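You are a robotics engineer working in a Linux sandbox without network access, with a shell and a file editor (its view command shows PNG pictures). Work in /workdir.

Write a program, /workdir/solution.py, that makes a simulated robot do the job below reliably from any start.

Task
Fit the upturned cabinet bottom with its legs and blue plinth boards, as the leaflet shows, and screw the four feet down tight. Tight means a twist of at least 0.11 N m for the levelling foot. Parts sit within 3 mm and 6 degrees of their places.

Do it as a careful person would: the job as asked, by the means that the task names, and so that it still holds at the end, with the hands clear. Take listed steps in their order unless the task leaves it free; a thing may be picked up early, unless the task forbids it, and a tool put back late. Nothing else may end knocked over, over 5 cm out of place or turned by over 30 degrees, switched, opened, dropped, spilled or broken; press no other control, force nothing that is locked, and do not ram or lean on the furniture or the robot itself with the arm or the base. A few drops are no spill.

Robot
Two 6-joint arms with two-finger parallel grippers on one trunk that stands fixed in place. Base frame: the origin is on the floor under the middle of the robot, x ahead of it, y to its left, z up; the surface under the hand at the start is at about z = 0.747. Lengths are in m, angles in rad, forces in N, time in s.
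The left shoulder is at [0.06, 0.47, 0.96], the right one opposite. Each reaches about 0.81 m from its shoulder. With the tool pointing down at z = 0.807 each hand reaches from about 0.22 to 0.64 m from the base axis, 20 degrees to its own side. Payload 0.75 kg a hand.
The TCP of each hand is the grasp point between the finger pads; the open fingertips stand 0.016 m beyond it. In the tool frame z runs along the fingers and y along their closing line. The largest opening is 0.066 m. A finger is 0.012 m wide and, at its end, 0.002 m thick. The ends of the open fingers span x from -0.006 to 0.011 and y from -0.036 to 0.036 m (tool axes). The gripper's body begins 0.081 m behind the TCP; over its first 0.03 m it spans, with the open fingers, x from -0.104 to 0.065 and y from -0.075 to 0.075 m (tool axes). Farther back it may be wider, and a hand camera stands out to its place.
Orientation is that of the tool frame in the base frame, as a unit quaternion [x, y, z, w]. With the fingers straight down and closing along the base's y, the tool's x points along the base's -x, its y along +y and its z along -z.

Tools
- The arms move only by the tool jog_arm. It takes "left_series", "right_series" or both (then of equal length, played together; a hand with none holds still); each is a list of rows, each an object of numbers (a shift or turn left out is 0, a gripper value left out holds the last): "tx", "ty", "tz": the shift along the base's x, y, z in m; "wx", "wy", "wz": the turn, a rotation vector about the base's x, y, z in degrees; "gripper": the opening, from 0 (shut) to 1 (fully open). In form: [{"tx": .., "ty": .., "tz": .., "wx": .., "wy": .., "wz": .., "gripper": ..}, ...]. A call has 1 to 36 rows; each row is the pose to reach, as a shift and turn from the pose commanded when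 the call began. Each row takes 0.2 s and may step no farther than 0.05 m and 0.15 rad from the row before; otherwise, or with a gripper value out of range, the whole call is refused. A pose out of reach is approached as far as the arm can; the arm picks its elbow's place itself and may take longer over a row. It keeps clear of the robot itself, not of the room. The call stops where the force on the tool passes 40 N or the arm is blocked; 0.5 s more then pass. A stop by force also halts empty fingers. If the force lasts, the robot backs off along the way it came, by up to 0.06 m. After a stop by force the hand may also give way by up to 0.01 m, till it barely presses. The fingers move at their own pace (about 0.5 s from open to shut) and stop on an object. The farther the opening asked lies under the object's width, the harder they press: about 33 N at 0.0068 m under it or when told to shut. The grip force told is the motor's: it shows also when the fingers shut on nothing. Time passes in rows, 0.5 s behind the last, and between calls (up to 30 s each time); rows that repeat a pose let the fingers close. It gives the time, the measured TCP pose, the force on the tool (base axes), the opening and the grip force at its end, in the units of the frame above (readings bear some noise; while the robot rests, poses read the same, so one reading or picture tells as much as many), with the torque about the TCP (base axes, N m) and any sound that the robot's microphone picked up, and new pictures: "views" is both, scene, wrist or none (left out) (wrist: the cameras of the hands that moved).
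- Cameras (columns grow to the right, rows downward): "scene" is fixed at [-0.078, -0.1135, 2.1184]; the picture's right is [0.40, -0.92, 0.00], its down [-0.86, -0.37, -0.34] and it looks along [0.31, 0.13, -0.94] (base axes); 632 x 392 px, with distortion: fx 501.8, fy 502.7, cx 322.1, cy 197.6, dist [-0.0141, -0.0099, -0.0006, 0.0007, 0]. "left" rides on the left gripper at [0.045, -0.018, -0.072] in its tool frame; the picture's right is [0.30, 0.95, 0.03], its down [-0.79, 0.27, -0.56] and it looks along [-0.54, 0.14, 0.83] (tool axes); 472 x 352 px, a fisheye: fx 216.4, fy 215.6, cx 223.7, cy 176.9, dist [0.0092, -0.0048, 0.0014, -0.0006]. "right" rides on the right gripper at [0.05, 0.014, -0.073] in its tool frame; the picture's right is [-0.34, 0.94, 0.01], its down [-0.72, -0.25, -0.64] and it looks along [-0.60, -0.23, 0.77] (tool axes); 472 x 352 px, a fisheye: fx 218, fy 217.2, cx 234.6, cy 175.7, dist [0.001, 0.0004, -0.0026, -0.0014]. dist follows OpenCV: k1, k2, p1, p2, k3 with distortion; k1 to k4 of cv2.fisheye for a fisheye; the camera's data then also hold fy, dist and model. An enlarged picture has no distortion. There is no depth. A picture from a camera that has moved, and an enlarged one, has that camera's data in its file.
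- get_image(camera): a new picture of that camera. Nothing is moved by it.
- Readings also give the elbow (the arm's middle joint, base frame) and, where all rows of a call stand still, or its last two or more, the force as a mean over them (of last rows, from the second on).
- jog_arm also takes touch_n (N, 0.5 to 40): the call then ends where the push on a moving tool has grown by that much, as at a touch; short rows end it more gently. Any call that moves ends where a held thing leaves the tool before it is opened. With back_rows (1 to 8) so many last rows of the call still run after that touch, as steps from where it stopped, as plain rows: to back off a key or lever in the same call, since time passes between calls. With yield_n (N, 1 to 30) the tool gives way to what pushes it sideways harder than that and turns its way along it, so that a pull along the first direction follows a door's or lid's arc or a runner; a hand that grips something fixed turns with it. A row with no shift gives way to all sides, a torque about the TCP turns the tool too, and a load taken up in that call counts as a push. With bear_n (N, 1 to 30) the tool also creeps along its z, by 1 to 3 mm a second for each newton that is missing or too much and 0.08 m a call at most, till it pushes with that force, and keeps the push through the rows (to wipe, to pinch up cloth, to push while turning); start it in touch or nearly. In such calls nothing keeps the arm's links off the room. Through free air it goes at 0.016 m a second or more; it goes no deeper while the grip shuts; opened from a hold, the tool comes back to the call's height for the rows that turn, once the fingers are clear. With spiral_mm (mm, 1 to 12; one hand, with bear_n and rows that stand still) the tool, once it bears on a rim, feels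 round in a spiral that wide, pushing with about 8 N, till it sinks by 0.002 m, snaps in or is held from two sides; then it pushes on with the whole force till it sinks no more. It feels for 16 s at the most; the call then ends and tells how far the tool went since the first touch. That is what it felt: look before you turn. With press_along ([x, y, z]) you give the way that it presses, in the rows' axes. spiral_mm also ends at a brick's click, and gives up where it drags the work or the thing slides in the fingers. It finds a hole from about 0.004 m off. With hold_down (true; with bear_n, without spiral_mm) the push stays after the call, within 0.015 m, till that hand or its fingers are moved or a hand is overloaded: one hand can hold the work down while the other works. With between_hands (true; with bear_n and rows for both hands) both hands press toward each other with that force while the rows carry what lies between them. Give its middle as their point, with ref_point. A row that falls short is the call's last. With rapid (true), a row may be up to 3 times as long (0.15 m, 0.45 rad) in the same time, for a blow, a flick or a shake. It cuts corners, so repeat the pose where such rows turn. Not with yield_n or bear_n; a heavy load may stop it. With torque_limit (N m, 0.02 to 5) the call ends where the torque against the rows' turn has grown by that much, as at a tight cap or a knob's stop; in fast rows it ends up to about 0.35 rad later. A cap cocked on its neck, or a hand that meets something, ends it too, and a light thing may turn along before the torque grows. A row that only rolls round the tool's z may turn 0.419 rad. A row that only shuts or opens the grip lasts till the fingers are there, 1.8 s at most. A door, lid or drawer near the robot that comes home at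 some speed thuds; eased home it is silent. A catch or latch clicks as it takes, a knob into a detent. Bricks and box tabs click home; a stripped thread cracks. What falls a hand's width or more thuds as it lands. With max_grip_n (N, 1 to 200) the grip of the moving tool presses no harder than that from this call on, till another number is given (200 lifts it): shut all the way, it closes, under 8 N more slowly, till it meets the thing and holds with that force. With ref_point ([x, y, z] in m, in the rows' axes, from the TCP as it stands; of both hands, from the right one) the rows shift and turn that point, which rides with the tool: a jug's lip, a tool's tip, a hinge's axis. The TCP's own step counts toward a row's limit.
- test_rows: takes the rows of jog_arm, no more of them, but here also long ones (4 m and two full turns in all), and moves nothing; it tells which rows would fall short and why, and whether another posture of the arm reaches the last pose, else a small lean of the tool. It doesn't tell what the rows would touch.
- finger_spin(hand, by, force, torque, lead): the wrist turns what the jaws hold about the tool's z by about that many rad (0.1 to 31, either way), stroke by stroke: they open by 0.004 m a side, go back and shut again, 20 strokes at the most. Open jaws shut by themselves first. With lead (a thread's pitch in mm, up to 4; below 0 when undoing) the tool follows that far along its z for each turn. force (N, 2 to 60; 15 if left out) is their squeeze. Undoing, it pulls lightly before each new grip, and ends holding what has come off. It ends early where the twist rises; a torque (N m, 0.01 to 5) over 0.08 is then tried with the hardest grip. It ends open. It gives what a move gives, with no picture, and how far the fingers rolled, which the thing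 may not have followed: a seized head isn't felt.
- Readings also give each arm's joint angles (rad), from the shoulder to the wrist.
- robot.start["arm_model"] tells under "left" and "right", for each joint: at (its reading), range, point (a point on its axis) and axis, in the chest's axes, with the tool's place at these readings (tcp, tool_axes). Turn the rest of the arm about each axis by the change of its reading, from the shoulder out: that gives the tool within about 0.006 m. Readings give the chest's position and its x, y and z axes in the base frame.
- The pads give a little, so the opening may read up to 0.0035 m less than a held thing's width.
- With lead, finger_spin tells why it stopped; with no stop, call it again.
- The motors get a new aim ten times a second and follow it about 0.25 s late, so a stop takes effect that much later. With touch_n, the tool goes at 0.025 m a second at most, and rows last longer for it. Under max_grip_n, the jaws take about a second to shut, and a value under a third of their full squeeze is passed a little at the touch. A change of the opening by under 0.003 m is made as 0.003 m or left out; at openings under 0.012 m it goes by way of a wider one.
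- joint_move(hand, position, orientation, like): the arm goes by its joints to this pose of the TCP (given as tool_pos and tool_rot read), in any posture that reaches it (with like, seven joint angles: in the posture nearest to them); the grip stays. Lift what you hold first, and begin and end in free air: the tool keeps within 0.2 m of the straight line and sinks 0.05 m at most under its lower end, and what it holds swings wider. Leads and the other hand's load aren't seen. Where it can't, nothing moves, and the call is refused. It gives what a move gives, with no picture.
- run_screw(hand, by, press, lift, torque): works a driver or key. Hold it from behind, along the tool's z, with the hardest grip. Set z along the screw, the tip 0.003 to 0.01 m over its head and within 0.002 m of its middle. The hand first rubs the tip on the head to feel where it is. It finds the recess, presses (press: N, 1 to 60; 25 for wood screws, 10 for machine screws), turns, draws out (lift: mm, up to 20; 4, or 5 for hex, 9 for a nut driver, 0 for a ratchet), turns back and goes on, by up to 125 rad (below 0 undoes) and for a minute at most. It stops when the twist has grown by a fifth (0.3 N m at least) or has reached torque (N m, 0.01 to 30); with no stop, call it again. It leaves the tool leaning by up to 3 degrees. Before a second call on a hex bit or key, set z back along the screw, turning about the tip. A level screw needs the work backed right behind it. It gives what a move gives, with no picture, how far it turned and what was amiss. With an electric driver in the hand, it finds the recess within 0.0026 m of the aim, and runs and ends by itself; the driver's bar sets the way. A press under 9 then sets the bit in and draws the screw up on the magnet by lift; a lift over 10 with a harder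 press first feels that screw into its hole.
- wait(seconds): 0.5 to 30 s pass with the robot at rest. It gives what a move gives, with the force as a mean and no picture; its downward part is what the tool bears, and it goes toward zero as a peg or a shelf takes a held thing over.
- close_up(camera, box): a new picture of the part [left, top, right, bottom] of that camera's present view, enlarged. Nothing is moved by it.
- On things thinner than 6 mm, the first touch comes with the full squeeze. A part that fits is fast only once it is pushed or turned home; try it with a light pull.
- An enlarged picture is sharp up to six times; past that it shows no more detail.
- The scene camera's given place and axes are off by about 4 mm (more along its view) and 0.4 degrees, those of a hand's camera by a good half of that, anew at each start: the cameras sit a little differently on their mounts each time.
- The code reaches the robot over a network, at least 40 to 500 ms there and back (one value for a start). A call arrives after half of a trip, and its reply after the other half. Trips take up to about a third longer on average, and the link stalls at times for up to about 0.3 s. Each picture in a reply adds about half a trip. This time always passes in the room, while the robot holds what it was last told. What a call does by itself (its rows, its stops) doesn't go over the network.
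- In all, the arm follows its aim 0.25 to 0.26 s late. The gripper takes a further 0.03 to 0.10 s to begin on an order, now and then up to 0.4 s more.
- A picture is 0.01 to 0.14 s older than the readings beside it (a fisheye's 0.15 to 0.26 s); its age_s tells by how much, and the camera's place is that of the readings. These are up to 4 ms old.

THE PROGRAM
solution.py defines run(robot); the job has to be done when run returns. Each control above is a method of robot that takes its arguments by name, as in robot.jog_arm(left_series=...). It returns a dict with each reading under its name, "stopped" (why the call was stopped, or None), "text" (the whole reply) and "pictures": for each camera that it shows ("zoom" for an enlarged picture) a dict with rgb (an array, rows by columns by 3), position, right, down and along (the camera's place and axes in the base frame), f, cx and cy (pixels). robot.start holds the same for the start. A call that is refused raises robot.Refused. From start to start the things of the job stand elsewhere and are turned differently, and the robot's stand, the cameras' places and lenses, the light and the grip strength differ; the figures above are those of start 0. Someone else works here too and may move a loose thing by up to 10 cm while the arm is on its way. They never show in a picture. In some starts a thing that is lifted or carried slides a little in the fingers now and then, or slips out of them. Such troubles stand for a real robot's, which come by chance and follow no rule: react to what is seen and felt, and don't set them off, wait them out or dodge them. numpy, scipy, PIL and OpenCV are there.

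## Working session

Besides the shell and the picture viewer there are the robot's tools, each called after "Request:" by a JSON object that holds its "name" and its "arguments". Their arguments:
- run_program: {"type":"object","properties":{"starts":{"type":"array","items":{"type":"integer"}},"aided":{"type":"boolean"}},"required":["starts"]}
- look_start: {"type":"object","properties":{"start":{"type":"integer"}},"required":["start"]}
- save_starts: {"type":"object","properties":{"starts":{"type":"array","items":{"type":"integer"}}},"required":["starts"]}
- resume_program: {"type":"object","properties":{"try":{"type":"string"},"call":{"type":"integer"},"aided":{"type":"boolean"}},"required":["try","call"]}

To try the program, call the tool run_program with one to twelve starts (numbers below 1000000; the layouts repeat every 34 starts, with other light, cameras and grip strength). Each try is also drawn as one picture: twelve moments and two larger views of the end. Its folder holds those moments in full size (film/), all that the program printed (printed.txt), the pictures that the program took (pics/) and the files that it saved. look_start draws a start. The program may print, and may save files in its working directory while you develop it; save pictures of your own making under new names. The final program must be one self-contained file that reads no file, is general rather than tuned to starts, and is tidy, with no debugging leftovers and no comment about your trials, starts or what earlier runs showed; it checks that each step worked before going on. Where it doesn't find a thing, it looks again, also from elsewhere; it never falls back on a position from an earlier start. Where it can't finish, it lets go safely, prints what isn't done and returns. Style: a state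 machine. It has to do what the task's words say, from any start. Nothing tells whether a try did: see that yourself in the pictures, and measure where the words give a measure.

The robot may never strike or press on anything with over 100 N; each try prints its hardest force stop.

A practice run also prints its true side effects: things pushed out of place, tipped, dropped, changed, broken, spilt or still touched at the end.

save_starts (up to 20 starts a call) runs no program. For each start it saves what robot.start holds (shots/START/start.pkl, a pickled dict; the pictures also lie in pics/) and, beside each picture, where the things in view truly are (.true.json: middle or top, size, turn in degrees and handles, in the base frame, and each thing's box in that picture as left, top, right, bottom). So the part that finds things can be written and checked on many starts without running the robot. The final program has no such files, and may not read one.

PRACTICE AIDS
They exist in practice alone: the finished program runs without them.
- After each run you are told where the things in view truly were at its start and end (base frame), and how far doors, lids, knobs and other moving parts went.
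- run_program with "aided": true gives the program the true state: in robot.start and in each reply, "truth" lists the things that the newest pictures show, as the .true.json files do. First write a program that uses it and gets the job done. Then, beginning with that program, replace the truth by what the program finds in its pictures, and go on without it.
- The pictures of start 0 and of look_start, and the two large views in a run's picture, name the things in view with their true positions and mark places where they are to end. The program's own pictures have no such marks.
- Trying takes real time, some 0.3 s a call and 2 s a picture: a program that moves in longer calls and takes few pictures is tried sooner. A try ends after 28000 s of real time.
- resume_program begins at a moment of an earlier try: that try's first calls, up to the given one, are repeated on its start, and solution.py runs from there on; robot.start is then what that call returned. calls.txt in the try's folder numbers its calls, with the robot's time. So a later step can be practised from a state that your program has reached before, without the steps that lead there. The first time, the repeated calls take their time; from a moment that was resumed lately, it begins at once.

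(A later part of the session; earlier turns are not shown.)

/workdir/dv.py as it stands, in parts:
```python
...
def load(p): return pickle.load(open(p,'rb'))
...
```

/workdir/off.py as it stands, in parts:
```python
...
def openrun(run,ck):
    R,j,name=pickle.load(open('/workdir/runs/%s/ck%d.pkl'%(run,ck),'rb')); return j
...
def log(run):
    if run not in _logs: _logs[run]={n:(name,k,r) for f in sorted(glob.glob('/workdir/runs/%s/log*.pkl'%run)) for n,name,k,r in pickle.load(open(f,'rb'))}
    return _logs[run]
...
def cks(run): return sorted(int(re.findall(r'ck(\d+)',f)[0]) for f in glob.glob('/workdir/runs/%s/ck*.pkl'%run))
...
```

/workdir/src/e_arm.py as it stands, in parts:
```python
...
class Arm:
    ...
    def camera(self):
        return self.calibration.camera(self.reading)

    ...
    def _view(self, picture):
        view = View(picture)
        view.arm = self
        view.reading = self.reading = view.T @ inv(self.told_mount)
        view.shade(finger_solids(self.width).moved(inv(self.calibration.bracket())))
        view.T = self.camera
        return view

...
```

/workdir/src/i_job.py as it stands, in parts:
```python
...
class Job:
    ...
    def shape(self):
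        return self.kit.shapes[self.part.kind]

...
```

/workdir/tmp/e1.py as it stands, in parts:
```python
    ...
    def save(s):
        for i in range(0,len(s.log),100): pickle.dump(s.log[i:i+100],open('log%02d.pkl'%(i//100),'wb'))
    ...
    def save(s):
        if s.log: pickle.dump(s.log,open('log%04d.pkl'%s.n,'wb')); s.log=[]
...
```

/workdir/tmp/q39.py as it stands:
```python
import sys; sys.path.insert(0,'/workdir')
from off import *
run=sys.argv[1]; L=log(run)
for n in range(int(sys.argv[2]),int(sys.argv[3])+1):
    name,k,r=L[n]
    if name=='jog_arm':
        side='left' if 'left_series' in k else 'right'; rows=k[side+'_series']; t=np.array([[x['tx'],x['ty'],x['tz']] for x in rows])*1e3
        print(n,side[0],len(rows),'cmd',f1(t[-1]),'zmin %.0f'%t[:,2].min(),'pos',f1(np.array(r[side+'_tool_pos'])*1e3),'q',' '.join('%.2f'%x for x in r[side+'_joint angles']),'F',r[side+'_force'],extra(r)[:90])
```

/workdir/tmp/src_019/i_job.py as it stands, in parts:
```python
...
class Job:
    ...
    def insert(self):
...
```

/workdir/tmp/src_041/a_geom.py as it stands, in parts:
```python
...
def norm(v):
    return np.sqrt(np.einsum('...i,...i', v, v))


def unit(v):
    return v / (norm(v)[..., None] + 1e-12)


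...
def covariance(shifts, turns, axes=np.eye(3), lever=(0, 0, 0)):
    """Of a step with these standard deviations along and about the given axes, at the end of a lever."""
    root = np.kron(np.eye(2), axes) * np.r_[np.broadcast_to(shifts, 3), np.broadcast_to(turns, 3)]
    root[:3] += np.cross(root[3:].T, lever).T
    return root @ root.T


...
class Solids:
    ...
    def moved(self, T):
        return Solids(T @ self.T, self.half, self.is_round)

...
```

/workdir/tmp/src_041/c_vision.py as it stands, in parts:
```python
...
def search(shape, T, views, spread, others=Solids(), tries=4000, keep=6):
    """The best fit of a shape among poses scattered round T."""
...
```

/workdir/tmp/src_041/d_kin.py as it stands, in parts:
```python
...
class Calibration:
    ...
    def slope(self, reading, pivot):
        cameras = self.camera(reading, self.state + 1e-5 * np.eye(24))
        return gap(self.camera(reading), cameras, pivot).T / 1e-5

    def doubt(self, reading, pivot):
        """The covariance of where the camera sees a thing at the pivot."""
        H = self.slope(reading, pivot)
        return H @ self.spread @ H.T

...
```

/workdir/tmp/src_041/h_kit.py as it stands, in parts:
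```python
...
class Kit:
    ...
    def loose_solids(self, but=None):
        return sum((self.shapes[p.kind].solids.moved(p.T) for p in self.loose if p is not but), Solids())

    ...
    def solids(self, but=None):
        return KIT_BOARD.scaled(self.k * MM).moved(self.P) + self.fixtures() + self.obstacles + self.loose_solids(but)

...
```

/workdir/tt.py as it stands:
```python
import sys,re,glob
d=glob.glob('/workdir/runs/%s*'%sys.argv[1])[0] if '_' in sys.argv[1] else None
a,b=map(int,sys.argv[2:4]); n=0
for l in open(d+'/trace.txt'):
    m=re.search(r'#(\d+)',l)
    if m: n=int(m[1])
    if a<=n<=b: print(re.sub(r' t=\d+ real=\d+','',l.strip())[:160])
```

```bash
cd /workdir && python tt.py 042_start23 1368 1730 | cut -c1-190
```

```text
VERIFY #1369
see work 0.65 908 [-0.6 -0.0 -0.8 -0.1 -0.0 -0.1] #1372
see foot 0.76 356 [0.1 -0.8 0.8 0.2 0.2 -8.5] #1372
TRUE flB(-0.6,-1.0,0.3) nlB(0.6,-1.5,0.3) lsB(-0.8,-1.6,0.3) rsB(-0.2,0.0,0.3) flF(-0.0,-0.6,-0.4) frF(-0.2,-2.2,0.6)t1 nlF(0.2,-1.3,0.6)t1 nrF(0.0,0.1,-0.4)
misfit [-0.2 -0.4 -0.0 0.3 -0.0 -0.6] True
CHOOSE #1372
REVIEW #1372
see work 0.52 2324 [1.1 -0.6 0.6 -0.2 0.1 0.2] #1377
see work 0.57 2383 [4.9 -1.4 0.7 0.0 1.4 0.3] #1377
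see work 0.56 2002 [4.2 1.3 0.4 -0.0 0.2 -0.2] #1385
see work 0.56 2000 [4.7 1.5 1.1 -0.1 0.6 -0.2] #1385
see work 0.57 2544 [-1.3 -1.8 -1.3 -0.2 0.1 0.1] #1390
see work 0.57 2545 [-1.5 -2.1 -1.6 -0.1 0.1 0.2] #1390
MEAS flB(-0.8,-1.1,-0.0) nlB(0.8,-0.7,-0.0) lsB(-0.0,-1.6,-0.0)G0.5 rsB(-0.8,1.1,-0.0)G1.3 flF(-0.5,-0.3,0.1) frF(-0.2,-1.7,0.1) nlF(-0.1,-1.8,0.1) nrF(0.0,0.4,
TRUE flB(-0.6,-1.0,0.3) nlB(0.6,-1.5,0.3) lsB(-0.8,-1.6,0.3) rsB(-0.2,0.0,0.3) flF(-0.0,-0.6,-0.4) frF(-0.2,-2.2,0.6)t1 nlF(0.2,-1.3,0.6)t1 nrF(0.0,0.1,-0.4)
CHOOSE #1390
APPROACH #1390 far right foot right cost 0.0 final True lean 23/22 at [504.8 -25.6 854.5]
see work 0.54 1117 [15.8 -8.7 2.1 0.0 -0.3 -0.9] #1396
see work 0.56 1122 [16.8 -8.5 1.7 -0.1 0.2 -1.0] #1396
see foot 0.73 184 [-0.8 0.4 -1.1 -0.6 0.2 -0.1] #1397
see foot 0.67 184 [-5.0 2.6 -0.1 0.3 0.1 0.3] #1402
see foot 0.71 185 [2.0 -0.8 0.1 -0.0 -0.0 0.3] #1407
GRASP #1407
CHOOSE #1410
APPROACH #1410 far right foot right cost 0.1 final True lean 30/30 at [500.9 -23.4 853.4]
see work 0.54 1031 [-5.2 3.1 -1.0 -0.0 0.6 0.6] #1413
see work 0.54 1030 [-4.9 3.5 -1.2 -0.1 0.8 0.6] #1413
see foot 0.65 187 [3.4 -1.0 0.8 0.5 1.0 0.2] #1414
see foot 0.67 183 [2.4 -1.2 0.2 0.4 -0.1 -0.2] #1418
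see foot 0.69 186 [-0.9 0.7 0.0 0.1 0.1 0.1] #1423
GRASP #1423
grip 0.0 -> 41.1 F [-3.8 -1.9 0.3] [-2.5 1.6 1.7 0.1 0.4 0.4]
CENTRE #1425
press 3 to 0.0 [2.4 3.8 -0.5 0.6 -0.2 0.5] F [-11.5 -7.8 5.2] load 3.4 #1427
centred [2.4 3.8 -0.5 0.6 -0.2 0.5] F [-11.5 -7.8 5.2]
RELEASE #1427
grip 50.9 -> 51.3 F [-10.3 -6.9 -1.0]
VERIFY #1430
see work 0.52 1813 [-6.5 4.9 0.6 0.1 0.3 0.8] #1433
see work 0.53 1813 [-6.7 5.3 0.9 -0.0 0.2 0.8] #1433
see foot 0.69 372 [5.6 -0.8 -1.0 0.3 1.1 -0.5] #1433
TRUE flB(-0.2,-1.6,0.0) nlB(0.7,-0.9,0.0) lsB(0.3,-1.8,0.0) rsB(-0.8,1.3,0.0) flF(-0.4,-0.7,-0.7) frF(0.1,-3.3,0.3)t3 nlF(0.4,-1.2,0.3)t1 nrF(-0.2,0.2,-0.7)
misfit [1.8 1.9 -1.2 0.8 1.9 4.1] False
CHOOSE #1433
APPROACH #1433 far right foot right cost 0.1 final True lean 30/29 at [504.9 -23.5 853.2]
see work 0.54 1121 [5.3 -2.9 -0.0 -0.1 -0.3 -0.4] #1436
see work 0.55 1118 [5.6 -3.0 -0.1 -0.2 -0.1 -0.4] #1436
see foot 0.68 186 [-0.1 -1.4 0.8 -0.6 -0.1 -0.7] #1437
see foot 0.64 186 [2.8 -1.2 0.4 0.3 0.6 -0.4] #1440
see foot 0.65 186 [2.6 -1.1 0.4 0.4 1.4 -0.1] #1440
see foot 0.66 187 [0.1 -0.2 0.1 0.1 0.0 -0.4] #1445
GRASP #1445
grip 0.0 -> 39.9 F [-7.0 -4.8 -3.6] [-0.6 -3.1 1.0 0.1 -0.0 0.1]
CENTRE #1448
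press 3 to 0.0 [3.7 4.0 -3.0 0.3 -0.1 0.5] F [12.0 9.0 1.4] load 3.3 #1454
centred [3.7 4.0 -3.0 0.3 -0.1 0.5] F [12.0 9.0 1.4]
RELEASE #1454
grip 50.9 -> 50.7 F [-1.8 -1.1 -1.4]
VERIFY #1457
see work 0.53 1868 [-4.8 2.9 0.9 -0.0 0.1 0.6] #1460
see work 0.55 1803 [-5.2 3.0 1.3 -0.2 -0.1 0.6] #1460
see foot 0.66 372 [6.7 -2.8 -1.9 0.4 1.8 -0.8] #1460
TRUE flB(0.8,-1.7,-1.0) nlB(0.7,-0.9,0.0) lsB(0.3,-0.8,0.0) rsB(-0.8,1.3,0.0) flF(-0.4,-0.7,-0.7) frF(0.1,-4.3,0.3)t3 nlF(0.4,-0.2,-0.7) nrF(-0.2,0.2,-0.7)
misfit [2.7 0.7 -1.8 0.5 1.9 4.6] False
CHOOSE #1460
APPROACH #1460 far right foot right cost 0.1 final True lean 30/29 at [505.8 -24.7 852.7]
see work 0.54 964 [3.6 -2.0 0.1 -0.1 -0.2 -0.3] #1463
see work 0.55 967 [3.5 -2.0 0.5 -0.3 -0.2 -0.4] #1463
see foot 0.65 186 [-0.1 -0.5 0.8 -0.2 0.5 -0.2] #1464
see foot 0.66 186 [-3.8 2.5 0.3 0.5 0.4 0.0] #1468
see foot 0.68 181 [-0.2 -0.0 -0.1 0.1 -0.2 -0.0] #1471
GRASP #1471
grip 0.0 -> 39.6 F [13.5 10.7 1.0] [1.9 -3.0 3.1 -0.1 0.5 -0.7]
CENTRE #1474
press 3 to 0.0 [1.7 4.4 -2.6 0.3 -0.1 0.6] F [10.3 7.9 5.9] load 3.1 #1480
centred [1.7 4.4 -2.6 0.3 -0.1 0.6] F [10.3 7.9 5.9]
RELEASE #1480
grip 50.9 -> 51.0 F [11.4 8.6 -1.6]
VERIFY #1483
see work 0.50 1809 [-9.6 5.1 -1.9 -0.0 0.6 0.7] #1487
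see work 0.55 1714 [-11.5 6.0 0.4 -0.1 -0.3 0.7] #1487
see foot 0.72 376 [6.6 0.9 3.0 -0.1 0.7 -1.5] #1487
TRUE flB(0.8,-1.7,-1.0)t1 nlB(0.7,-0.9,0.0) lsB(1.3,-0.8,0.0) rsB(-0.8,1.3,0.0) flF(-0.4,-0.7,-0.7) frF(0.1,-3.3,0.3)t3 nlF(0.4,-0.2,-0.7) nrF(-0.2,0.2,-0.7)
misfit [1.3 1.3 0.9 -0.2 1.2 5.6] True
CHOOSE #1487
APPROACH #1487 near left foot left cost 0.0 final True lean 0/1 at [428.1 123.5 854.5]
see work 0.63 707 [-2.8 2.2 -0.3 -0.5 -0.2 0.5] #1493
see foot 0.73 180 [-1.7 -1.4 1.8 0.4 0.3 0.7] #1494
see foot 0.72 180 [0.1 -0.1 0.1 0.2 -0.1 0.7] #1497
GRASP #1497
grip 0.0 -> 40.8 F [0.4 -0.7 2.7] [1.2 -1.0 0.6 -0.2 0.2 0.3]
CENTRE #1499
press 3 to 0.0 [-0.9 0.1 1.7 -0.1 0.3 0.1] F [-3.3 1.3 4.7] load 3.7 #1504
centred [-0.9 0.1 1.7 -0.1 0.3 0.1] F [-3.3 1.3 4.7]
RELEASE #1504
grip 50.9 -> 51.0 F [1.1 -1.0 0.0]
VERIFY #1507
see work 0.62 1147 [0.3 0.2 0.2 -0.2 0.3 0.2] #1511
see foot 0.68 360 [0.4 -0.5 0.3 0.2 0.2 0.5] #1511
TRUE flB(0.8,-1.7,-1.0)t1 nlB(0.7,0.1,0.0) lsB(1.3,-0.8,0.0) rsB(-0.8,1.3,0.0) flF(-0.4,-0.7,-0.7) frF(0.1,-2.3,0.3)t3 nlF(0.4,-0.2,-0.7) nrF(-0.2,0.2,-0.7)
misfit [0.3 -1.3 2.1 -0.1 0.2 -2.9] True
CHOOSE #1511
REVIEW #1511
see work 0.51 2272 [-4.3 1.4 -0.6 0.1 0.7 0.2] #1519
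see work 0.53 2267 [-1.8 0.9 -1.7 0.3 1.4 0.1] #1519
see work 0.56 2015 [0.8 0.5 0.3 -0.0 -0.0 -0.1] #1527
see work 0.56 2014 [1.3 0.5 0.3 -0.0 0.1 -0.2] #1527
see work 0.60 2499 [1.0 -1.4 0.5 -0.2 0.2 0.3] #1532
MEAS flB(1.2,-1.1,-0.0) nlB(0.7,-0.4,-0.0) lsB(0.9,-0.9,0.0)G0.7 rsB(-0.9,1.0,-0.0)G3.6 flF(0.2,-0.3,0.1) frF(0.7,-3.3,0.1) nlF(0.3,-0.5,0.1) nrF(0.0,0.4,0.0)
TRUE flB(0.8,-1.7,-1.0)t1 nlB(0.7,0.1,0.0) lsB(1.3,-0.8,0.0) rsB(-0.8,1.3,0.0) flF(-0.4,-0.7,-0.7) frF(0.1,-2.3,0.3)t3 nlF(0.4,-0.2,-0.7) nrF(-0.2,0.2,-0.7)
CHOOSE #1532
APPROACH #1532 right short board right cost 10.3 final False lean 8/7 at [464.3 -63.5 816.7]
see work 0.59 544 [-3.6 2.6 -1.0 0.1 0.5 0.3] #1539
see short 0.93 86 [-0.9 -0.2 -1.5 0.0 -0.4 -0.4] #1540
see short 0.92 88 [0.5 -0.1 1.3 0.0 0.0 0.2] #1544
GRASP #1544
grip 0.0 -> 10.8 F [-6.8 -6.8 2.1] [-0.5 -0.1 -1.7 -0.2 0.2 -0.2]
LIFT_OUT #1547
CARRY #1552
see short 0.82 177 [-0.3 -0.4 -1.1 0.3 0.1 0.0] #1558
see work 0.81 158 [-0.6 1.8 -2.0 0.0 0.3 -0.5] #1558
SET_DOWN #1558
hover 6.0 [1.1 0.0 6.0 0.1 -0.2 0.1] F [0.4 -0.3 2.0] #1560
press 2 to -8.0 [-0.8 0.3 2.3 0.0 0.2 0.0] F [-0.1 -1.6 4.5] load 2.8 #1562
RELEASE #1562
grip 20.9 -> 21.0 F [5.0 8.5 -1.4]
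CHOOSE #1565
REVIEW #1565
see work 0.52 2778 [-0.3 -1.1 1.7 -0.2 -0.1 0.1] #1570
see work 0.53 2776 [-0.5 -0.2 2.7 -0.6 -0.0 0.0] #1570
see work 0.56 2015 [0.2 0.6 -0.3 0.2 -0.0 -0.5] #1578
see work 0.56 2017 [0.3 0.2 -0.3 0.3 -0.0 -0.5] #1578
see work 0.61 2445 [-0.8 -0.6 0.3 -0.0 0.2 0.8] #1583
MEAS flB(1.2,-1.1,-0.0) nlB(0.7,0.1,-0.0) lsB(0.9,-0.8,0.0)G0.7 flF(0.2,-0.3,0.1) frF(0.8,-3.2,0.2) nlF(-0.3,-0.4,0.1) nrF(-0.3,0.6,0.0)
TRUE flB(1.0,-1.8,-1.0)t1 nlB(1.0,0.3,0.0) lsB(1.8,-1.0,0.0) flF(0.0,-0.9,-0.7) frF(0.1,-2.3,0.3)t2 nlF(-0.1,-0.2,-0.7) nrF(-0.0,1.4,-0.7)
CHOOSE #1583
APPROACH #1583 far right foot right cost 0.1 final True lean 30/30 at [506.3 -24.6 854.6]
see work 0.51 1076 [8.5 -5.4 -0.1 -0.4 -0.8 -1.0] #1589
see work 0.58 1077 [9.9 -6.2 1.4 -0.1 -0.8 -0.7] #1589
see foot 0.68 187 [-1.3 -0.9 -1.5 -0.0 0.2 0.0] #1590
see foot 0.68 183 [0.9 -0.2 0.3 0.7 0.1 0.0] #1594
GRASP #1594
grip 0.0 -> 40.2 F [14.9 11.8 -0.4] [-1.5 0.4 0.5 -0.1 -0.0 -0.1]
CENTRE #1596
press 3 to 0.0 [0.1 1.6 -1.7 0.0 -0.1 -0.1] F [-14.1 -9.8 -0.1] load 3.6 #1601
centred [0.1 1.6 -1.7 0.0 -0.1 -0.1] F [-14.1 -9.8 -0.1]
RELEASE #1601
grip 50.9 -> 51.0 F [13.2 9.7 -0.3]
VERIFY #1604
see work 0.51 2082 [-9.3 6.5 -0.0 0.1 0.4 1.2] #1607
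see work 0.53 2075 [-10.3 6.1 1.2 -0.2 -0.1 1.1] #1607
see foot 0.69 374 [4.9 -0.2 1.1 0.1 1.8 -1.2] #1607
TRUE flB(1.0,-1.8,-1.0) nlB(1.0,0.3,0.0) lsB(1.8,-1.0,0.0) flF(1.1,0.1,-0.7) frF(0.1,-5.3,1.3)t5 nlF(0.9,-0.2,-0.7) nrF(-0.0,1.4,-0.7)
misfit [3.6 0.7 -0.5 0.4 1.9 4.0] False
CHOOSE #1607
APPROACH #1607 far right foot right cost 0.1 final True lean 30/29 at [506.7 -24.7 853.9]
see work 0.56 1086 [7.5 -5.0 0.8 -0.2 -0.5 -0.8] #1610
see work 0.57 1081 [7.8 -5.2 1.4 -0.3 -0.6 -0.8] #1610
see foot 0.65 186 [0.8 -0.6 -0.4 -0.2 0.8 -1.1] #1611
see foot 0.69 186 [0.6 -0.7 -0.3 -0.6 2.6 -0.4] #1611
see foot 0.65 188 [-3.3 2.1 -0.1 0.3 0.9 -0.2] #1616
see foot 0.67 187 [1.9 -1.4 0.0 0.0 0.6 0.0] #1621
CHOOSE #1621
APPROACH #1621 far right foot right cost 0.1 final True lean 30/29 at [506.0 -24.6 853.5]
see work 0.59 980 [-1.0 1.0 0.3 -0.1 0.1 0.4] #1624
see foot 0.68 188 [0.6 0.0 -0.7 -0.5 0.3 -0.4] #1625
see foot 0.68 187 [-4.4 2.9 0.1 0.9 0.1 0.0] #1630
see foot 0.71 180 [-4.6 2.9 0.0 -0.1 -0.1 0.4] #1635
see foot 0.70 171 [-2.2 1.1 -0.1 -0.1 -0.2 0.7] #1638
GRASP #1638
CHOOSE #1641
APPROACH #1641 far right foot right cost 0.1 final True lean 30/29 at [495.4 -17.7 852.9]
see work 0.51 1004 [-6.1 1.0 -0.7 0.0 0.5 0.7] #1644
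see work 0.51 1002 [-6.4 0.8 -0.6 0.1 0.4 0.7] #1644
see foot 0.67 187 [10.6 -4.0 0.7 -0.4 -0.5 -0.3] #1645
see foot 0.70 186 [-0.7 -0.0 0.7 0.3 0.1 -0.1] #1649
GRASP #1649
grip 0.0 -> 41.4 F [-5.9 -4.3 -2.1] [0.4 -1.7 7.5 0.1 -0.1 0.5]
CENTRE #1651
press 3 to 0.0 [1.6 3.7 -6.7 0.6 0.3 -0.1] F [7.9 6.8 0.8] load 0.0 #1657
centred [1.6 3.7 -6.7 0.6 0.3 -0.1] F [7.9 6.8 0.8]
RELEASE #1657
grip 50.9 -> 51.3 F [8.8 7.3 -1.2]
VERIFY #1660
see work 0.50 2030 [-8.6 5.4 -0.7 0.0 0.6 1.0] #1663
see work 0.51 2048 [-9.6 5.8 0.2 -0.2 0.2 0.9] #1663
see foot 0.71 376 [7.2 -0.4 6.8 0.7 1.8 0.3] #1663
TRUE flB(0.3,-1.7,-1.0)t1 nlB(1.2,0.1,0.0) lsB(0.8,-0.8,0.0) flF(0.2,0.3,-0.7) frF(0.6,-5.3,1.3)t4 nlF(0.9,-0.2,-0.7) nrF(0.4,1.2,-0.7)
misfit [3.1 0.8 -0.3 0.2 2.4 3.5] False
CHOOSE #1663
APPROACH #1663 far right foot right cost 0.1 final True lean 30/29 at [506.2 -24.6 854.2]
see work 0.56 1123 [4.9 -2.5 -0.2 -0.1 -0.3 -0.7] #1666
see work 0.57 1121 [6.5 -2.2 0.2 -0.4 0.1 -0.5] #1666
see foot 0.68 188 [1.1 -0.8 0.2 -0.1 0.8 0.6] #1667
see foot 0.66 186 [-0.6 0.1 -0.2 0.7 0.4 0.8] #1673
GRASP #1673
grip 0.0 -> 41.4 F [-1.8 -1.2 1.1] [0.4 1.2 1.0 0.2 -0.0 0.1]
CENTRE #1675
press 3 to 0.0 [4.5 8.6 -1.4 0.9 -0.0 0.7] F [-12.5 -6.5 2.2] load 3.1 #1681
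centred [4.5 8.6 -1.4 0.9 -0.0 0.7] F [-12.5 -6.5 2.2]
RELEASE #1681
grip 50.9 -> 51.6 F [3.2 3.2 -2.0]
VERIFY #1684
see work 0.47 2043 [-11.3 5.5 -1.1 -0.1 0.5 1.2] #1687
see work 0.54 2058 [-12.7 6.4 0.0 -0.0 -0.1 1.2] #1687
see foot 0.13 368 [4.5 -0.1 -1.6 0.0 0.9 -4.8] #1687
see foot 0.70 372 [11.1 -3.4 -1.0 0.6 2.1 0.3] #1687
TRUE flB(-0.0,-1.8,-1.0)t1 nlB(1.0,0.3,0.0) lsB(0.8,-1.0,0.0) flF(0.0,-0.9,-0.7) frF(0.1,-3.3,0.3)t3 nlF(0.9,-0.2,-0.7) nrF(-0.0,1.4,-0.7)
misfit [2.5 1.3 -2.1 0.8 3.0 3.8] False
CHOOSE #1687
APPROACH #1687 far right foot right cost 0.1 final True lean 22/22 at [505.6 -24.1 852.3]
see work 0.47 1131 [9.0 -2.9 0.9 -0.1 -0.8 -0.9] #1690
see work 0.57 1091 [9.7 -5.8 0.8 -0.3 -0.4 -1.0] #1690
see foot 0.73 186 [0.5 -1.3 0.5 -0.8 0.4 0.2] #1691
CHOOSE #1691
APPROACH #1691 far right foot right cost 0.1 final True lean 30/29 at [506.1 -25.3 852.8]
see work 0.54 1180 [4.1 -2.4 -0.7 -0.1 -0.2 -0.4] #1695
see work 0.56 1177 [5.1 -2.7 0.8 -0.2 -0.2 -0.2] #1695
see foot 0.70 186 [0.7 0.1 0.6 0.8 -0.5 0.6] #1696
see foot 0.72 186 [-3.7 2.1 0.1 0.6 0.2 0.8] #1701
see foot 0.71 181 [-5.3 2.8 -0.5 0.2 0.3 1.5] #1706
see foot 0.68 168 [-4.5 2.9 -0.0 -0.1 -0.2 1.7] #1711
see foot 0.69 166 [-2.0 1.4 -0.2 0.2 -0.1 1.8] #1716
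CHOOSE #1716
APPROACH #1716 far right foot right cost 2.9 final True lean 20/22 at [491.5 -16.0 852.8]
see foot 0.71 186 [-0.4 -1.4 -0.6 -0.9 0.2 1.6] #1719
see foot 0.69 187 [-0.5 -0.2 -0.1 0.0 0.0 1.6] #1724
GRASP #1724
grip 0.0 -> 40.8 F [-2.7 -2.8 3.4] [-0.4 -0.5 -3.4 -0.2 0.3 0.4]
LIFT #1727
CARRY #1728
```

```bash
cd /workdir && cat > tmp/q63.py <<'E'
import sys; sys.path.insert(0,'/workdir')
from off import *
run,side=sys.argv[1:3]; lo,hi=map(int,sys.argv[3:5]); L=log(run); C=cks(run)
ref=openrun(run,C[0]).arms[side].calibration; out=[]; cur=None
for n in sorted(L):
    name,k,r=L[n]
    if not(lo<=n<=hi and n>C[0] and name=='get_image' and k['camera']==side): continue
    c=max(c for c in C if c<n)
    if c!=cur: j=openrun(run,c); cur=c
    a=j.arms[side]; m=n-1
    while L[m][0] not in('wait','jog_arm'): m-=1
    a.width=L[m][2][side+'_gripper_width']; F=np.array(L[m][2][side+'_force']); M=np.array(L[m][2][side+'_torque']); q=L[m][2][side+'_joint angles']
    v=a._view(r['pictures'][side]); vs=[v]
    if L.get(n+1,('',))[0]=='close_up': vs.append(a._view(L[n+1][2]['pictures']['zoom']))
    work=j.kit.work(); P=j.kit.P; piv=at(P,work.middle)
    H=a.calibration.slope(a.reading,piv)[:,0]
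    others=j.kit.loose_solids()
    if a.width<.045 and a.held is not None: others=j.kit.loose_solids(j.part)+j.shape.solids.moved(a.carried)
    f=search(work,P,vs,2*a.calibration.doubt(a.reading,piv)+covariance(.5*MM,.002)+np.outer(H,H)*0.012**2,others,tries=5000,keep=3)
    cam=P@inv(f.T)@a.camera; d=gap(ref.camera(a.reading),cam,a.T[:3,3])
    rad=(a.T[:3,3]-a.chain.shoulder)*[1,1,0]; t=np.cross(Z,unit(rad))
    qs=[L[i][2][side+'_joint angles'][0] for i in range(max(1,n-12),n) if L[i][0] in('jog_arm','wait')]
    tq=np.cross(rad,F)[2]+M[2]
    out.append((n,f.score,q[0],d[:3]@t/norm(rad)*1e3,d[5]*1e3,tq,*np.diff(qs)[-3:]*1e3,norm(rad)))
    if len(sys.argv)>5: print('%4d s%.2f q0 %.2f  off %5.1f yaw %5.1f tq %5.2f  dq %4.0f %4.0f %4.0f r%.2f'%out[-1])
np.save('/workdir/tmp/hd_%s_%s.npy'%(run,side),np.array(out))
E
(python tmp/q63.py 042_start23 left 0 1600 > /dev/null 2>&1 &) ; python tmp/q63.py 042_start23 right 0 1716 v
```

```text
  90 s0.70 q0 0.71  off  -2.6 yaw   4.1 tq  0.57  dq    0 -306    0 r0.62
  94 s0.75 q0 0.76  off  -2.5 yaw   4.8 tq -0.34  dq    0   47    0 r0.65
  98 s0.73 q0 0.72  off  -2.5 yaw   4.0 tq -0.12  dq    0  -34    0 r0.63
 119 s0.73 q0 0.72  off  -1.8 yaw   3.2 tq  0.01  dq    0    0    0 r0.63
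 180 s0.61 q0 0.88  off  -1.8 yaw   2.6 tq -0.23  dq -107    0    0 r0.57
 184 s0.68 q0 0.91  off  -1.0 yaw   2.5 tq -0.39  dq    0   35    0 r0.60
 188 s0.62 q0 0.88  off  -1.9 yaw   3.0 tq -0.07  dq    0  -35    0 r0.58
 206 s0.64 q0 0.88  off  -1.3 yaw   3.1 tq -0.07  dq    0    0    0 r0.58
 271 s0.60 q0 0.92  off  -2.5 yaw   0.6 tq  0.50  dq    0  191    0 r0.62
 275 s0.70 q0 0.91  off  -2.1 yaw   0.8 tq  0.31  dq    0   -2    0 r0.62
 299 s0.68 q0 0.91  off  -1.9 yaw   1.4 tq  0.16  dq    0    0    0 r0.63
 316 s0.59 q0 0.99  off  -0.5 yaw   1.9 tq  0.11  dq    3  351    0 r0.60
 396 s0.66 q0 0.64  off  -1.1 yaw   4.1 tq  0.97  dq  194    0    0 r0.56
 400 s0.71 q0 0.64  off  -1.7 yaw   3.3 tq -0.24  dq    0   -2    0 r0.57
 420 s0.71 q0 0.64  off  -1.3 yaw   4.1 tq  0.28  dq    0    0    0 r0.57
 518 s0.81 q0 1.14  off  -1.5 yaw  -2.1 tq  0.47  dq  742    0    0 r0.51
 604 s0.62 q0 0.84  off  -2.1 yaw   0.3 tq  0.77  dq  251    2    0 r0.58
 608 s0.63 q0 0.84  off  -2.2 yaw   0.5 tq -0.57  dq    0   -4    0 r0.58
 616 s0.52 q0 0.84  off  -1.6 yaw   1.4 tq  0.82  dq   -2   28    0 r0.58
 632 s0.63 q0 0.84  off  -1.2 yaw  -0.5 tq  0.33  dq    0    1    0 r0.58
 647 s0.82 q0 1.10  off  -0.5 yaw   0.5 tq -0.32  dq  310    2    0 r0.55
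 741 s0.56 q0 0.89  off  -1.3 yaw  -5.2 tq -0.13  dq    2  403    0 r0.62
 745 s0.49 q0 0.85  off   2.6 yaw  -2.0 tq  0.32  dq    0  -35    0 r0.65
 749 s0.53 q0 0.88  off  -1.2 yaw  -5.9 tq -0.39  dq    0   30    0 r0.62
 773 s0.55 q0 0.69  off   8.6 yaw   8.7 tq  0.98  dq   -1 -208    2 r0.62
 789 s0.58 q0 0.69  off  13.7 yaw  13.7 tq  0.79  dq    2 -229    2 r0.62
 804 s0.56 q0 0.68  off   9.3 yaw   9.6 tq  1.02  dq   -2 -211    0 r0.62
 834 s0.77 q0 1.08  off  -0.6 yaw   1.5 tq -0.26  dq  418    0    0 r0.55
 925 s0.44 q0 0.93  off  -2.7 yaw   6.9 tq  0.03  dq    0  639    0 r0.58
 930 s0.66 q0 0.90  off  -1.6 yaw   9.6 tq  0.12  dq  -35    0    0 r0.60
 934 s0.66 q0 0.93  off  -2.1 yaw   7.8 tq  0.24  dq    0   28    2 r0.58
 957 s0.68 q0 0.90  off  -3.7 yaw   7.7 tq  0.02  dq  -21    0    0 r0.58
1045 s0.51 q0 0.71  off   6.0 yaw  16.4 tq  0.04  dq  707  414    0 r0.62
1065 s0.54 q0 0.69  off  19.0 yaw  22.6 tq  0.59  dq    9    3    0 r0.63
1078 s0.55 q0 0.70  off   9.4 yaw  15.6 tq  0.91  dq    0    4    1 r0.62
1096 s0.54 q0 0.69  off   6.9 yaw  11.9 tq  0.81  dq    6 -240    0 r0.62
1114 s0.55 q0 0.69  off   6.8 yaw  12.5 tq  1.06  dq    7 -238    2 r0.62
1130 s0.54 q0 0.69  off  16.3 yaw  20.0 tq  0.58  dq    0 -233    0 r0.62
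1161 s0.56 q0 0.70  off   0.1 yaw   8.7 tq  0.71  dq    0 -219    0 r0.62
1176 s0.53 q0 0.68  off   9.8 yaw  14.5 tq  0.69  dq  -23    3    0 r0.63
1200 s0.54 q0 0.65  off  10.9 yaw  15.8 tq  1.43  dq -275    1    0 r0.62
1215 s0.54 q0 0.64  off  10.0 yaw  15.8 tq  0.57  dq    4 -328    0 r0.62
1230 s0.52 q0 0.66  off  19.9 yaw  25.2 tq  1.32  dq    2    8    2 r0.62
1245 s0.53 q0 0.69  off  19.8 yaw  20.0 tq  0.97  dq -171    4    0 r0.63
1267 s0.54 q0 0.70  off   0.7 yaw   6.7 tq  0.53  dq    0    0    0 r0.62
1325 s0.64 q0 0.90  off  -5.2 yaw   5.2 tq -0.62  dq  703  597    0 r0.57
1342 s0.66 q0 0.91  off  -2.8 yaw   2.3 tq  0.45  dq    5    0    0 r0.57
1359 s0.67 q0 0.90  off  -3.4 yaw  12.4 tq -0.23  dq   -5    0    0 r0.57
1371 s0.65 q0 0.91  off  -3.6 yaw   8.4 tq -0.73  dq    0    0    0 r0.58
1375 s0.53 q0 0.77  off  -3.1 yaw  10.0 tq  0.25  dq    0 -140    0 r0.54
1396 s0.52 q0 0.71  off  27.1 yaw  22.1 tq  0.08  dq  705  395    2 r0.63
1413 s0.50 q0 0.63  off  15.1 yaw  11.8 tq  1.01  dq    1  -54    2 r0.62
1432 s0.52 q0 0.64  off   3.1 yaw   1.4 tq  0.26  dq   -6   -3    0 r0.62
1436 s0.50 q0 0.65  off  16.5 yaw  11.7 tq  2.11  dq    0   14    0 r0.62
1459 s0.49 q0 0.65  off  11.6 yaw   7.7 tq  1.20  dq    0    2    1 r0.63
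1463 s0.52 q0 0.64  off  17.3 yaw   9.4 tq  1.33  dq    1  -13    0 r0.63
1486 s0.49 q0 0.65  off  -1.8 yaw  -6.8 tq  1.20  dq    3    0    0 r0.62
1517 s0.52 q0 0.75  off  -2.4 yaw  -3.4 tq -0.14  dq  892  249    0 r0.54
1539 s0.56 q0 0.83  off  -1.4 yaw  -3.7 tq -0.05  dq  331    0    0 r0.58
1557 s0.74 q0 1.15  off   0.1 yaw  -0.5 tq  0.17  dq  304    0    0 r0.56
1568 s0.51 q0 0.76  off  -1.0 yaw  -1.1 tq  0.50  dq    0 -391    0 r0.54
1589 s0.56 q0 0.66  off  17.5 yaw  13.2 tq  1.13  dq  644  380    0 r0.63
1606 s0.53 q0 0.65  off  -0.9 yaw  -4.9 tq -0.23  dq    0    2    2 r0.63
1610 s0.47 q0 0.66  off  22.2 yaw  13.4 tq  1.10  dq    2    3    0 r0.62
1624 s0.56 q0 0.65  off  17.0 yaw   8.3 tq  0.62  dq    0   11    0 r0.63
1644 s0.52 q0 0.66  off   8.3 yaw  -0.3 tq  1.66  dq    4   -9    0 r0.63
1662 s0.50 q0 0.67  off   0.1 yaw  -6.1 tq -0.15  dq    0    6    0 r0.62
1666 s0.43 q0 0.65  off  22.5 yaw  11.2 tq  1.27  dq    0  -28    0 r0.62
1686 s0.50 q0 0.66  off   0.9 yaw  -7.2 tq  0.51  dq    0    0    0 r0.62
1690 s0.52 q0 0.71  off  18.0 yaw  14.5 tq  0.58  dq    0   49    0 r0.62
1695 s0.48 q0 0.63  off  26.0 yaw  21.4 tq  0.31  dq  -79    2    0 r0.62
```

View /workdir/runs/042_start23/film.png

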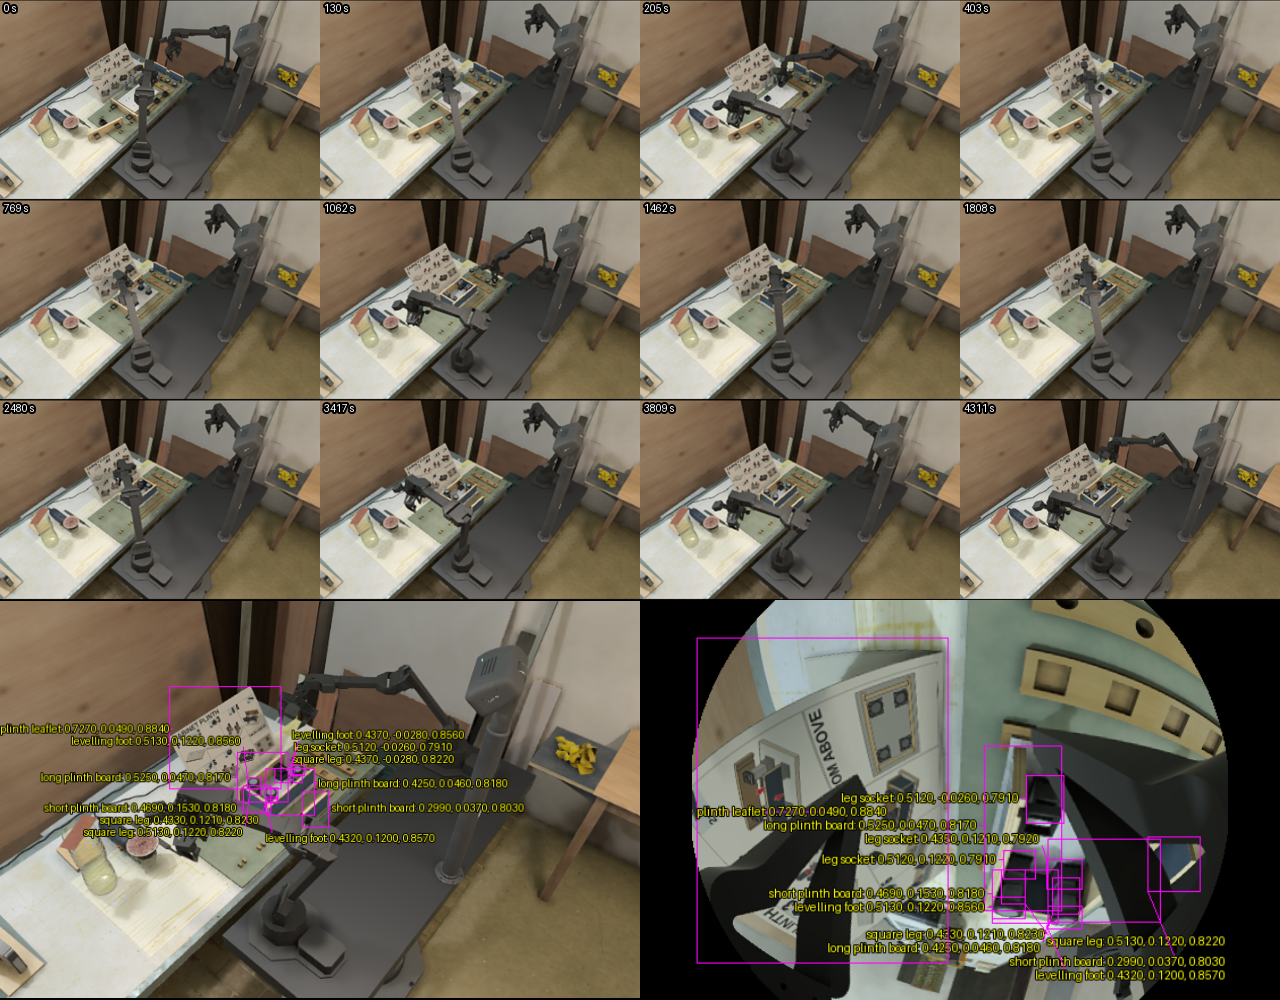

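```bash
cd /workdir && python tmp/q39.py 042_start23 1684 1724; python - <<'E'
import numpy as np
a=np.load('/workdir/tmp/hd_042_start23_left.npy'); np.set_printoptions(precision=1,suppress=True,linewidth=200)
print(a[:,3])
E
```

```text
1684 r 5 cmd [-3.7 2.1 48.2] zmin 16 pos [514.1 -21.6 921.5] q 0.66 0.94 0.00 0.60 0.40 1.31 -1.20 F [-4.5, -4.7, -2.6] 
1688 r 8 cmd [-4.6 2.1 -9.4] zmin -9 pos [511.2 -18.6 923.8] q 0.71 1.02 0.00 0.41 0.26 1.44 -0.96 F [-10.0, -10.4, -1.9] 
1692 r 5 cmd [14.9 -12.5 1.2] zmin -7 pos [528.3 -31.6 924.5] q 0.63 1.07 0.00 0.34 0.40 1.47 -1.14 F [-8.6, -6.4, -0.6] 
1697 r 7 cmd [-1.4 8.0 -7.6] zmin -16 pos [523.8 -22.1 904.5] q 0.65 1.03 0.00 0.47 0.42 1.36 -1.20 F [14.9, 11.1, -0.7] 
1698 r 6 cmd [6.5 -5.1 1.7] zmin -7 pos [530.8 -28.4 902.1] q 0.63 1.05 0.00 0.44 0.41 1.38 -1.19 F [14.8, 10.1, -0.8] 
1699 r 6 cmd [0.2 0.6 3.9] zmin -5 pos [532.9 -28.2 908.8] q 0.63 1.07 0.00 0.39 0.41 1.41 -1.17 F [12.6, 8.5, -0.7] 
1702 r 6 cmd [-5.2 2.3 -1.8] zmin -2 pos [523.6 -23.9 906.6] q 0.64 1.02 0.00 0.51 0.42 1.35 -1.20 F [2.9, 3.0, -2.6] 
1703 r 6 cmd [3.2 -1.7 -0.2] zmin -9 pos [529.5 -28.8 911.5] q 0.63 1.01 0.00 0.50 0.41 1.35 -1.19 F [-5.1, -2.9, -2.4] 
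1704 r 6 cmd [-2.1 2.7 -4.6] zmin -13 pos [528.7 -26.0 902.9] q 0.64 1.03 0.00 0.49 0.42 1.35 -1.20 F [1.3, 0.8, -1.5] 
1707 r 6 cmd [-6.3 3.0 1.7] zmin 2 pos [520.2 -21.2 903.2] q 0.65 1.00 0.00 0.55 0.43 1.32 -1.20 F [14.0, 10.5, 0.7] 
1708 r 6 cmd [1.2 -1.2 1.8] zmin -7 pos [522.5 -23.9 912.0] q 0.64 1.00 0.00 0.52 0.42 1.35 -1.19 F [-1.8, -1.4, -1.3] 
1709 r 6 cmd [-0.5 0.9 -5.6] zmin -14 pos [520.8 -21.2 898.9] q 0.65 1.01 0.00 0.54 0.43 1.32 -1.20 F [14.0, 12.0, 0.1] 
1712 r 6 cmd [-3.6 1.5 6.1] zmin 6 pos [519.4 -21.5 905.6] q 0.65 0.98 0.00 0.58 0.42 1.30 -1.20 F [11.8, 8.6, -0.8] 
1713 r 6 cmd [-1.5 1.1 0.1] zmin -8 pos [516.3 -18.1 910.7] q 0.66 0.98 0.00 0.56 0.43 1.32 -1.20 F [10.7, 7.6, 1.5] 
1714 r 6 cmd [0.9 -1.6 -4.4] zmin -13 pos [518.8 -21.7 905.1] q 0.65 0.99 0.00 0.56 0.42 1.32 -1.19 F [12.0, 9.4, 0.1] 
1717 r 21 cmd [-6.1 6.1 28.6] zmin 3 pos [511.6 -15.1 930.3] q 0.85 0.88 0.00 0.67 -0.21 1.23 0.56 F [7.1, 8.9, -0.4] 
1720 r 6 cmd [-0.3 1.7 -31.9] zmin -32 pos [510.3 -15.0 913.0] q 0.86 0.88 0.00 0.72 -0.24 1.19 0.57 F [-8.3, -9.6, -0.9] 
1721 r 6 cmd [0.6 1.1 0.4] zmin 0 pos [513.4 -12.1 915.0] q 0.86 0.90 0.00 0.68 -0.23 1.20 0.56 F [2.6, 1.3, 2.3] 
1722 r 6 cmd [-1.5 -0.9 -1.0] zmin -1 pos [511.5 -12.1 916.7] q 0.86 0.89 0.00 0.69 -0.23 1.20 0.57 F [3.2, 2.1, 3.1] 
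[ 1.1  0.9  0.6  0.6 -0.8 -0.3 -0.7 -1.1 -0.4 -0.8 -1.1 -0.7 -1.  -0.7  1.8  1.5  1.1 -0.2 -1.2 -0.8 -1.3 -1.   1.3  1.5  0.7  0.3 -0.5 -1.  -0.7  0.8  0.8  0.3  1.3  2.2  1.   0.7  0.8  1.7  1.5
  0.8  0.5  0.3  0.1 -5.6 -1.2 -5.9 -4.8 -6.  -5.7 -6.2 -4.9]
```

```bash
cd /workdir && python - <<'E'
import glob,re,numpy as np
for d in sorted(glob.glob('runs/03[3-9]*/trace.txt')+glob.glob('runs/04*/trace.txt')):
    big=[];n=0;st='';seen={}
    for l in open(d):
        if l[0].isupper():
            st=l.split()[0][:3]
            if st=='APP': m=re.search(r'real=\d+ (.*) (left|right) cost',l); nm=''.join(x[0] for x in m[1].split())+m[2][0].upper()
        m=re.match(r'\s+see work (\S+) (\d+) \[(.*)\] #(\d+)',l)
        if m and float(m[1])>.5 and int(m[2])>250:
            v=np.array(m[3].split(),float); seen[m[4]]=(np.hypot(*v[:2]),v,st,nm if 'nm' in dir() else '')
    big=['%s:%s/%s(%.0f,%.0f,y%.1f)'%(k,x[2],x[3],x[1][0],x[1][1],x[1][5]) for k,x in seen.items() if x[0]>4.5]
    if seen: print(d[5:-10],len(seen),'p90 %.1f'%np.percentile([x[0] for x in seen.values()],90),len(big),' '.join(big[:5]))
E
```

```text
034_start35 54 p90 1.1 0 
034_start48 163 p90 1.0 0 
034_start56 177 p90 0.9 0 
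034_start58 163 p90 1.0 0 
036_start102 101 p90 1.3 0 
036_start103 112 p90 1.1 0 
036_start112 94 p90 1.3 0 
036_start70 94 p90 0.9 0 
037_start117 102 p90 2.0 2 662:ENT/flfL(-5,4,y0.1) 682:ENT/flfL(-4,2,y0.1)
037_start43 87 p90 1.3 0 
037_start45 137 p90 1.1 0 
037_start47 111 p90 2.0 3 90:CAR/frsR(-5,-0,y0.2) 1266:VER/flfL(2,-4,y-0.7) 1339:REV/nlfL(3,-4,y-0.7)
037_start55 83 p90 0.8 0 
037_start67 92 p90 0.7 0 
037_start98 31 p90 1.2 0 
037_start99 108 p90 1.0 0 
038_start47 10 p90 1.3 0 
040_start18 97 p90 2.3 1 810:CAR/nlfL(4,-2,y0.0)
040_start19 92 p90 1.3 1 1074:REV/nrfL(6,-0,y-1.2)
040_start23 77 p90 3.0 2 793:APP/frfR(4,-2,y-0.1) 815:APP/frfR(-4,5,y0.6)
040_start50 211 p90 1.8 3 625:ENT/rsbR(6,0,y-0.3) 692:ENT/rsbR(6,-0,y0.2) 874:CAR/frfR(-6,-2,y0.3)
041_start23 179 p90 5.0 23 874:STA/frfR(9,-2,y-0.4) 877:STA/frfR(-7,2,y0.5) 968:APP/frfR(-3,4,y0.6) 1186:APP/frfR(8,-6,y-1.8) 1209:APP/frfR(4,-0,y-0.3)
041_start37 136 p90 1.3 0 
041_start38 116 p90 1.5 1 1252:REV/nrfL(4,-3,y-0.8)
041_start39 93 p90 1.1 0 
041_start40 18 p90 1.0 0 
041_start50 94 p90 1.3 0 
041_start60 5 p90 1.5 0 
041_start61 98 p90 1.4 0 
041_start62 30 p90 0.9 0 
041_start66 47 p90 0.9 0 
042_start23 146 p90 6.8 30 773:APP/frfR(4,-3,y-0.7) 835:CAR/nlfR(-8,2,y0.7) 1045:APP/frfR(4,-1,y-0.5) 1065:APP/frfR(6,-4,y-0.6) 1078:APP/frfR(-5,2,y0.2)
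042_start40 99 p90 1.6 3 788:APP/frfL(-6,-3,y-0.6) 1061:APP/frfL(-5,-3,y-0.6) 1084:APP/frfL(5,3,y0.1)
042_start41 80 p90 1.2 1 1038:REV/nrfL(5,-0,y-1.2)
042_start42 89 p90 1.6 0 
042_start59 85 p90 1.1 0 
042_start60 97 p90 1.4 0 
042_start62 90 p90 1.1 0 
042_start63 93 p90 0.8 0 
```

```bash
cd /workdir && ls shots/23/pics runs/042_start23/film; python - <<'E'
from PIL import Image
import glob
a=Image.open(glob.glob('/workdir/shots/23/pics/*scene.png')[0]).convert('RGB'); a=a.resize((a.width*2,a.height*2),Image.LANCZOS); a.save('/workdir/tmp/m.png')
E
```

```text
runs/042_start23/film:
00_0s.png
01_130s.png
02_205s.png
03_403s.png
04_769s.png
05_1062s.png
06_1462s.png
07_1808s.png
08_2480s.png
09_3417s.png
10_3809s.png
11_4311s.png

shots/23/pics:
000_left.json
000_left.png
000_left.true.json
000_right.json
000_right.png
000_right.true.json
000_scene.json
000_scene.png
000_scene.true.json
```

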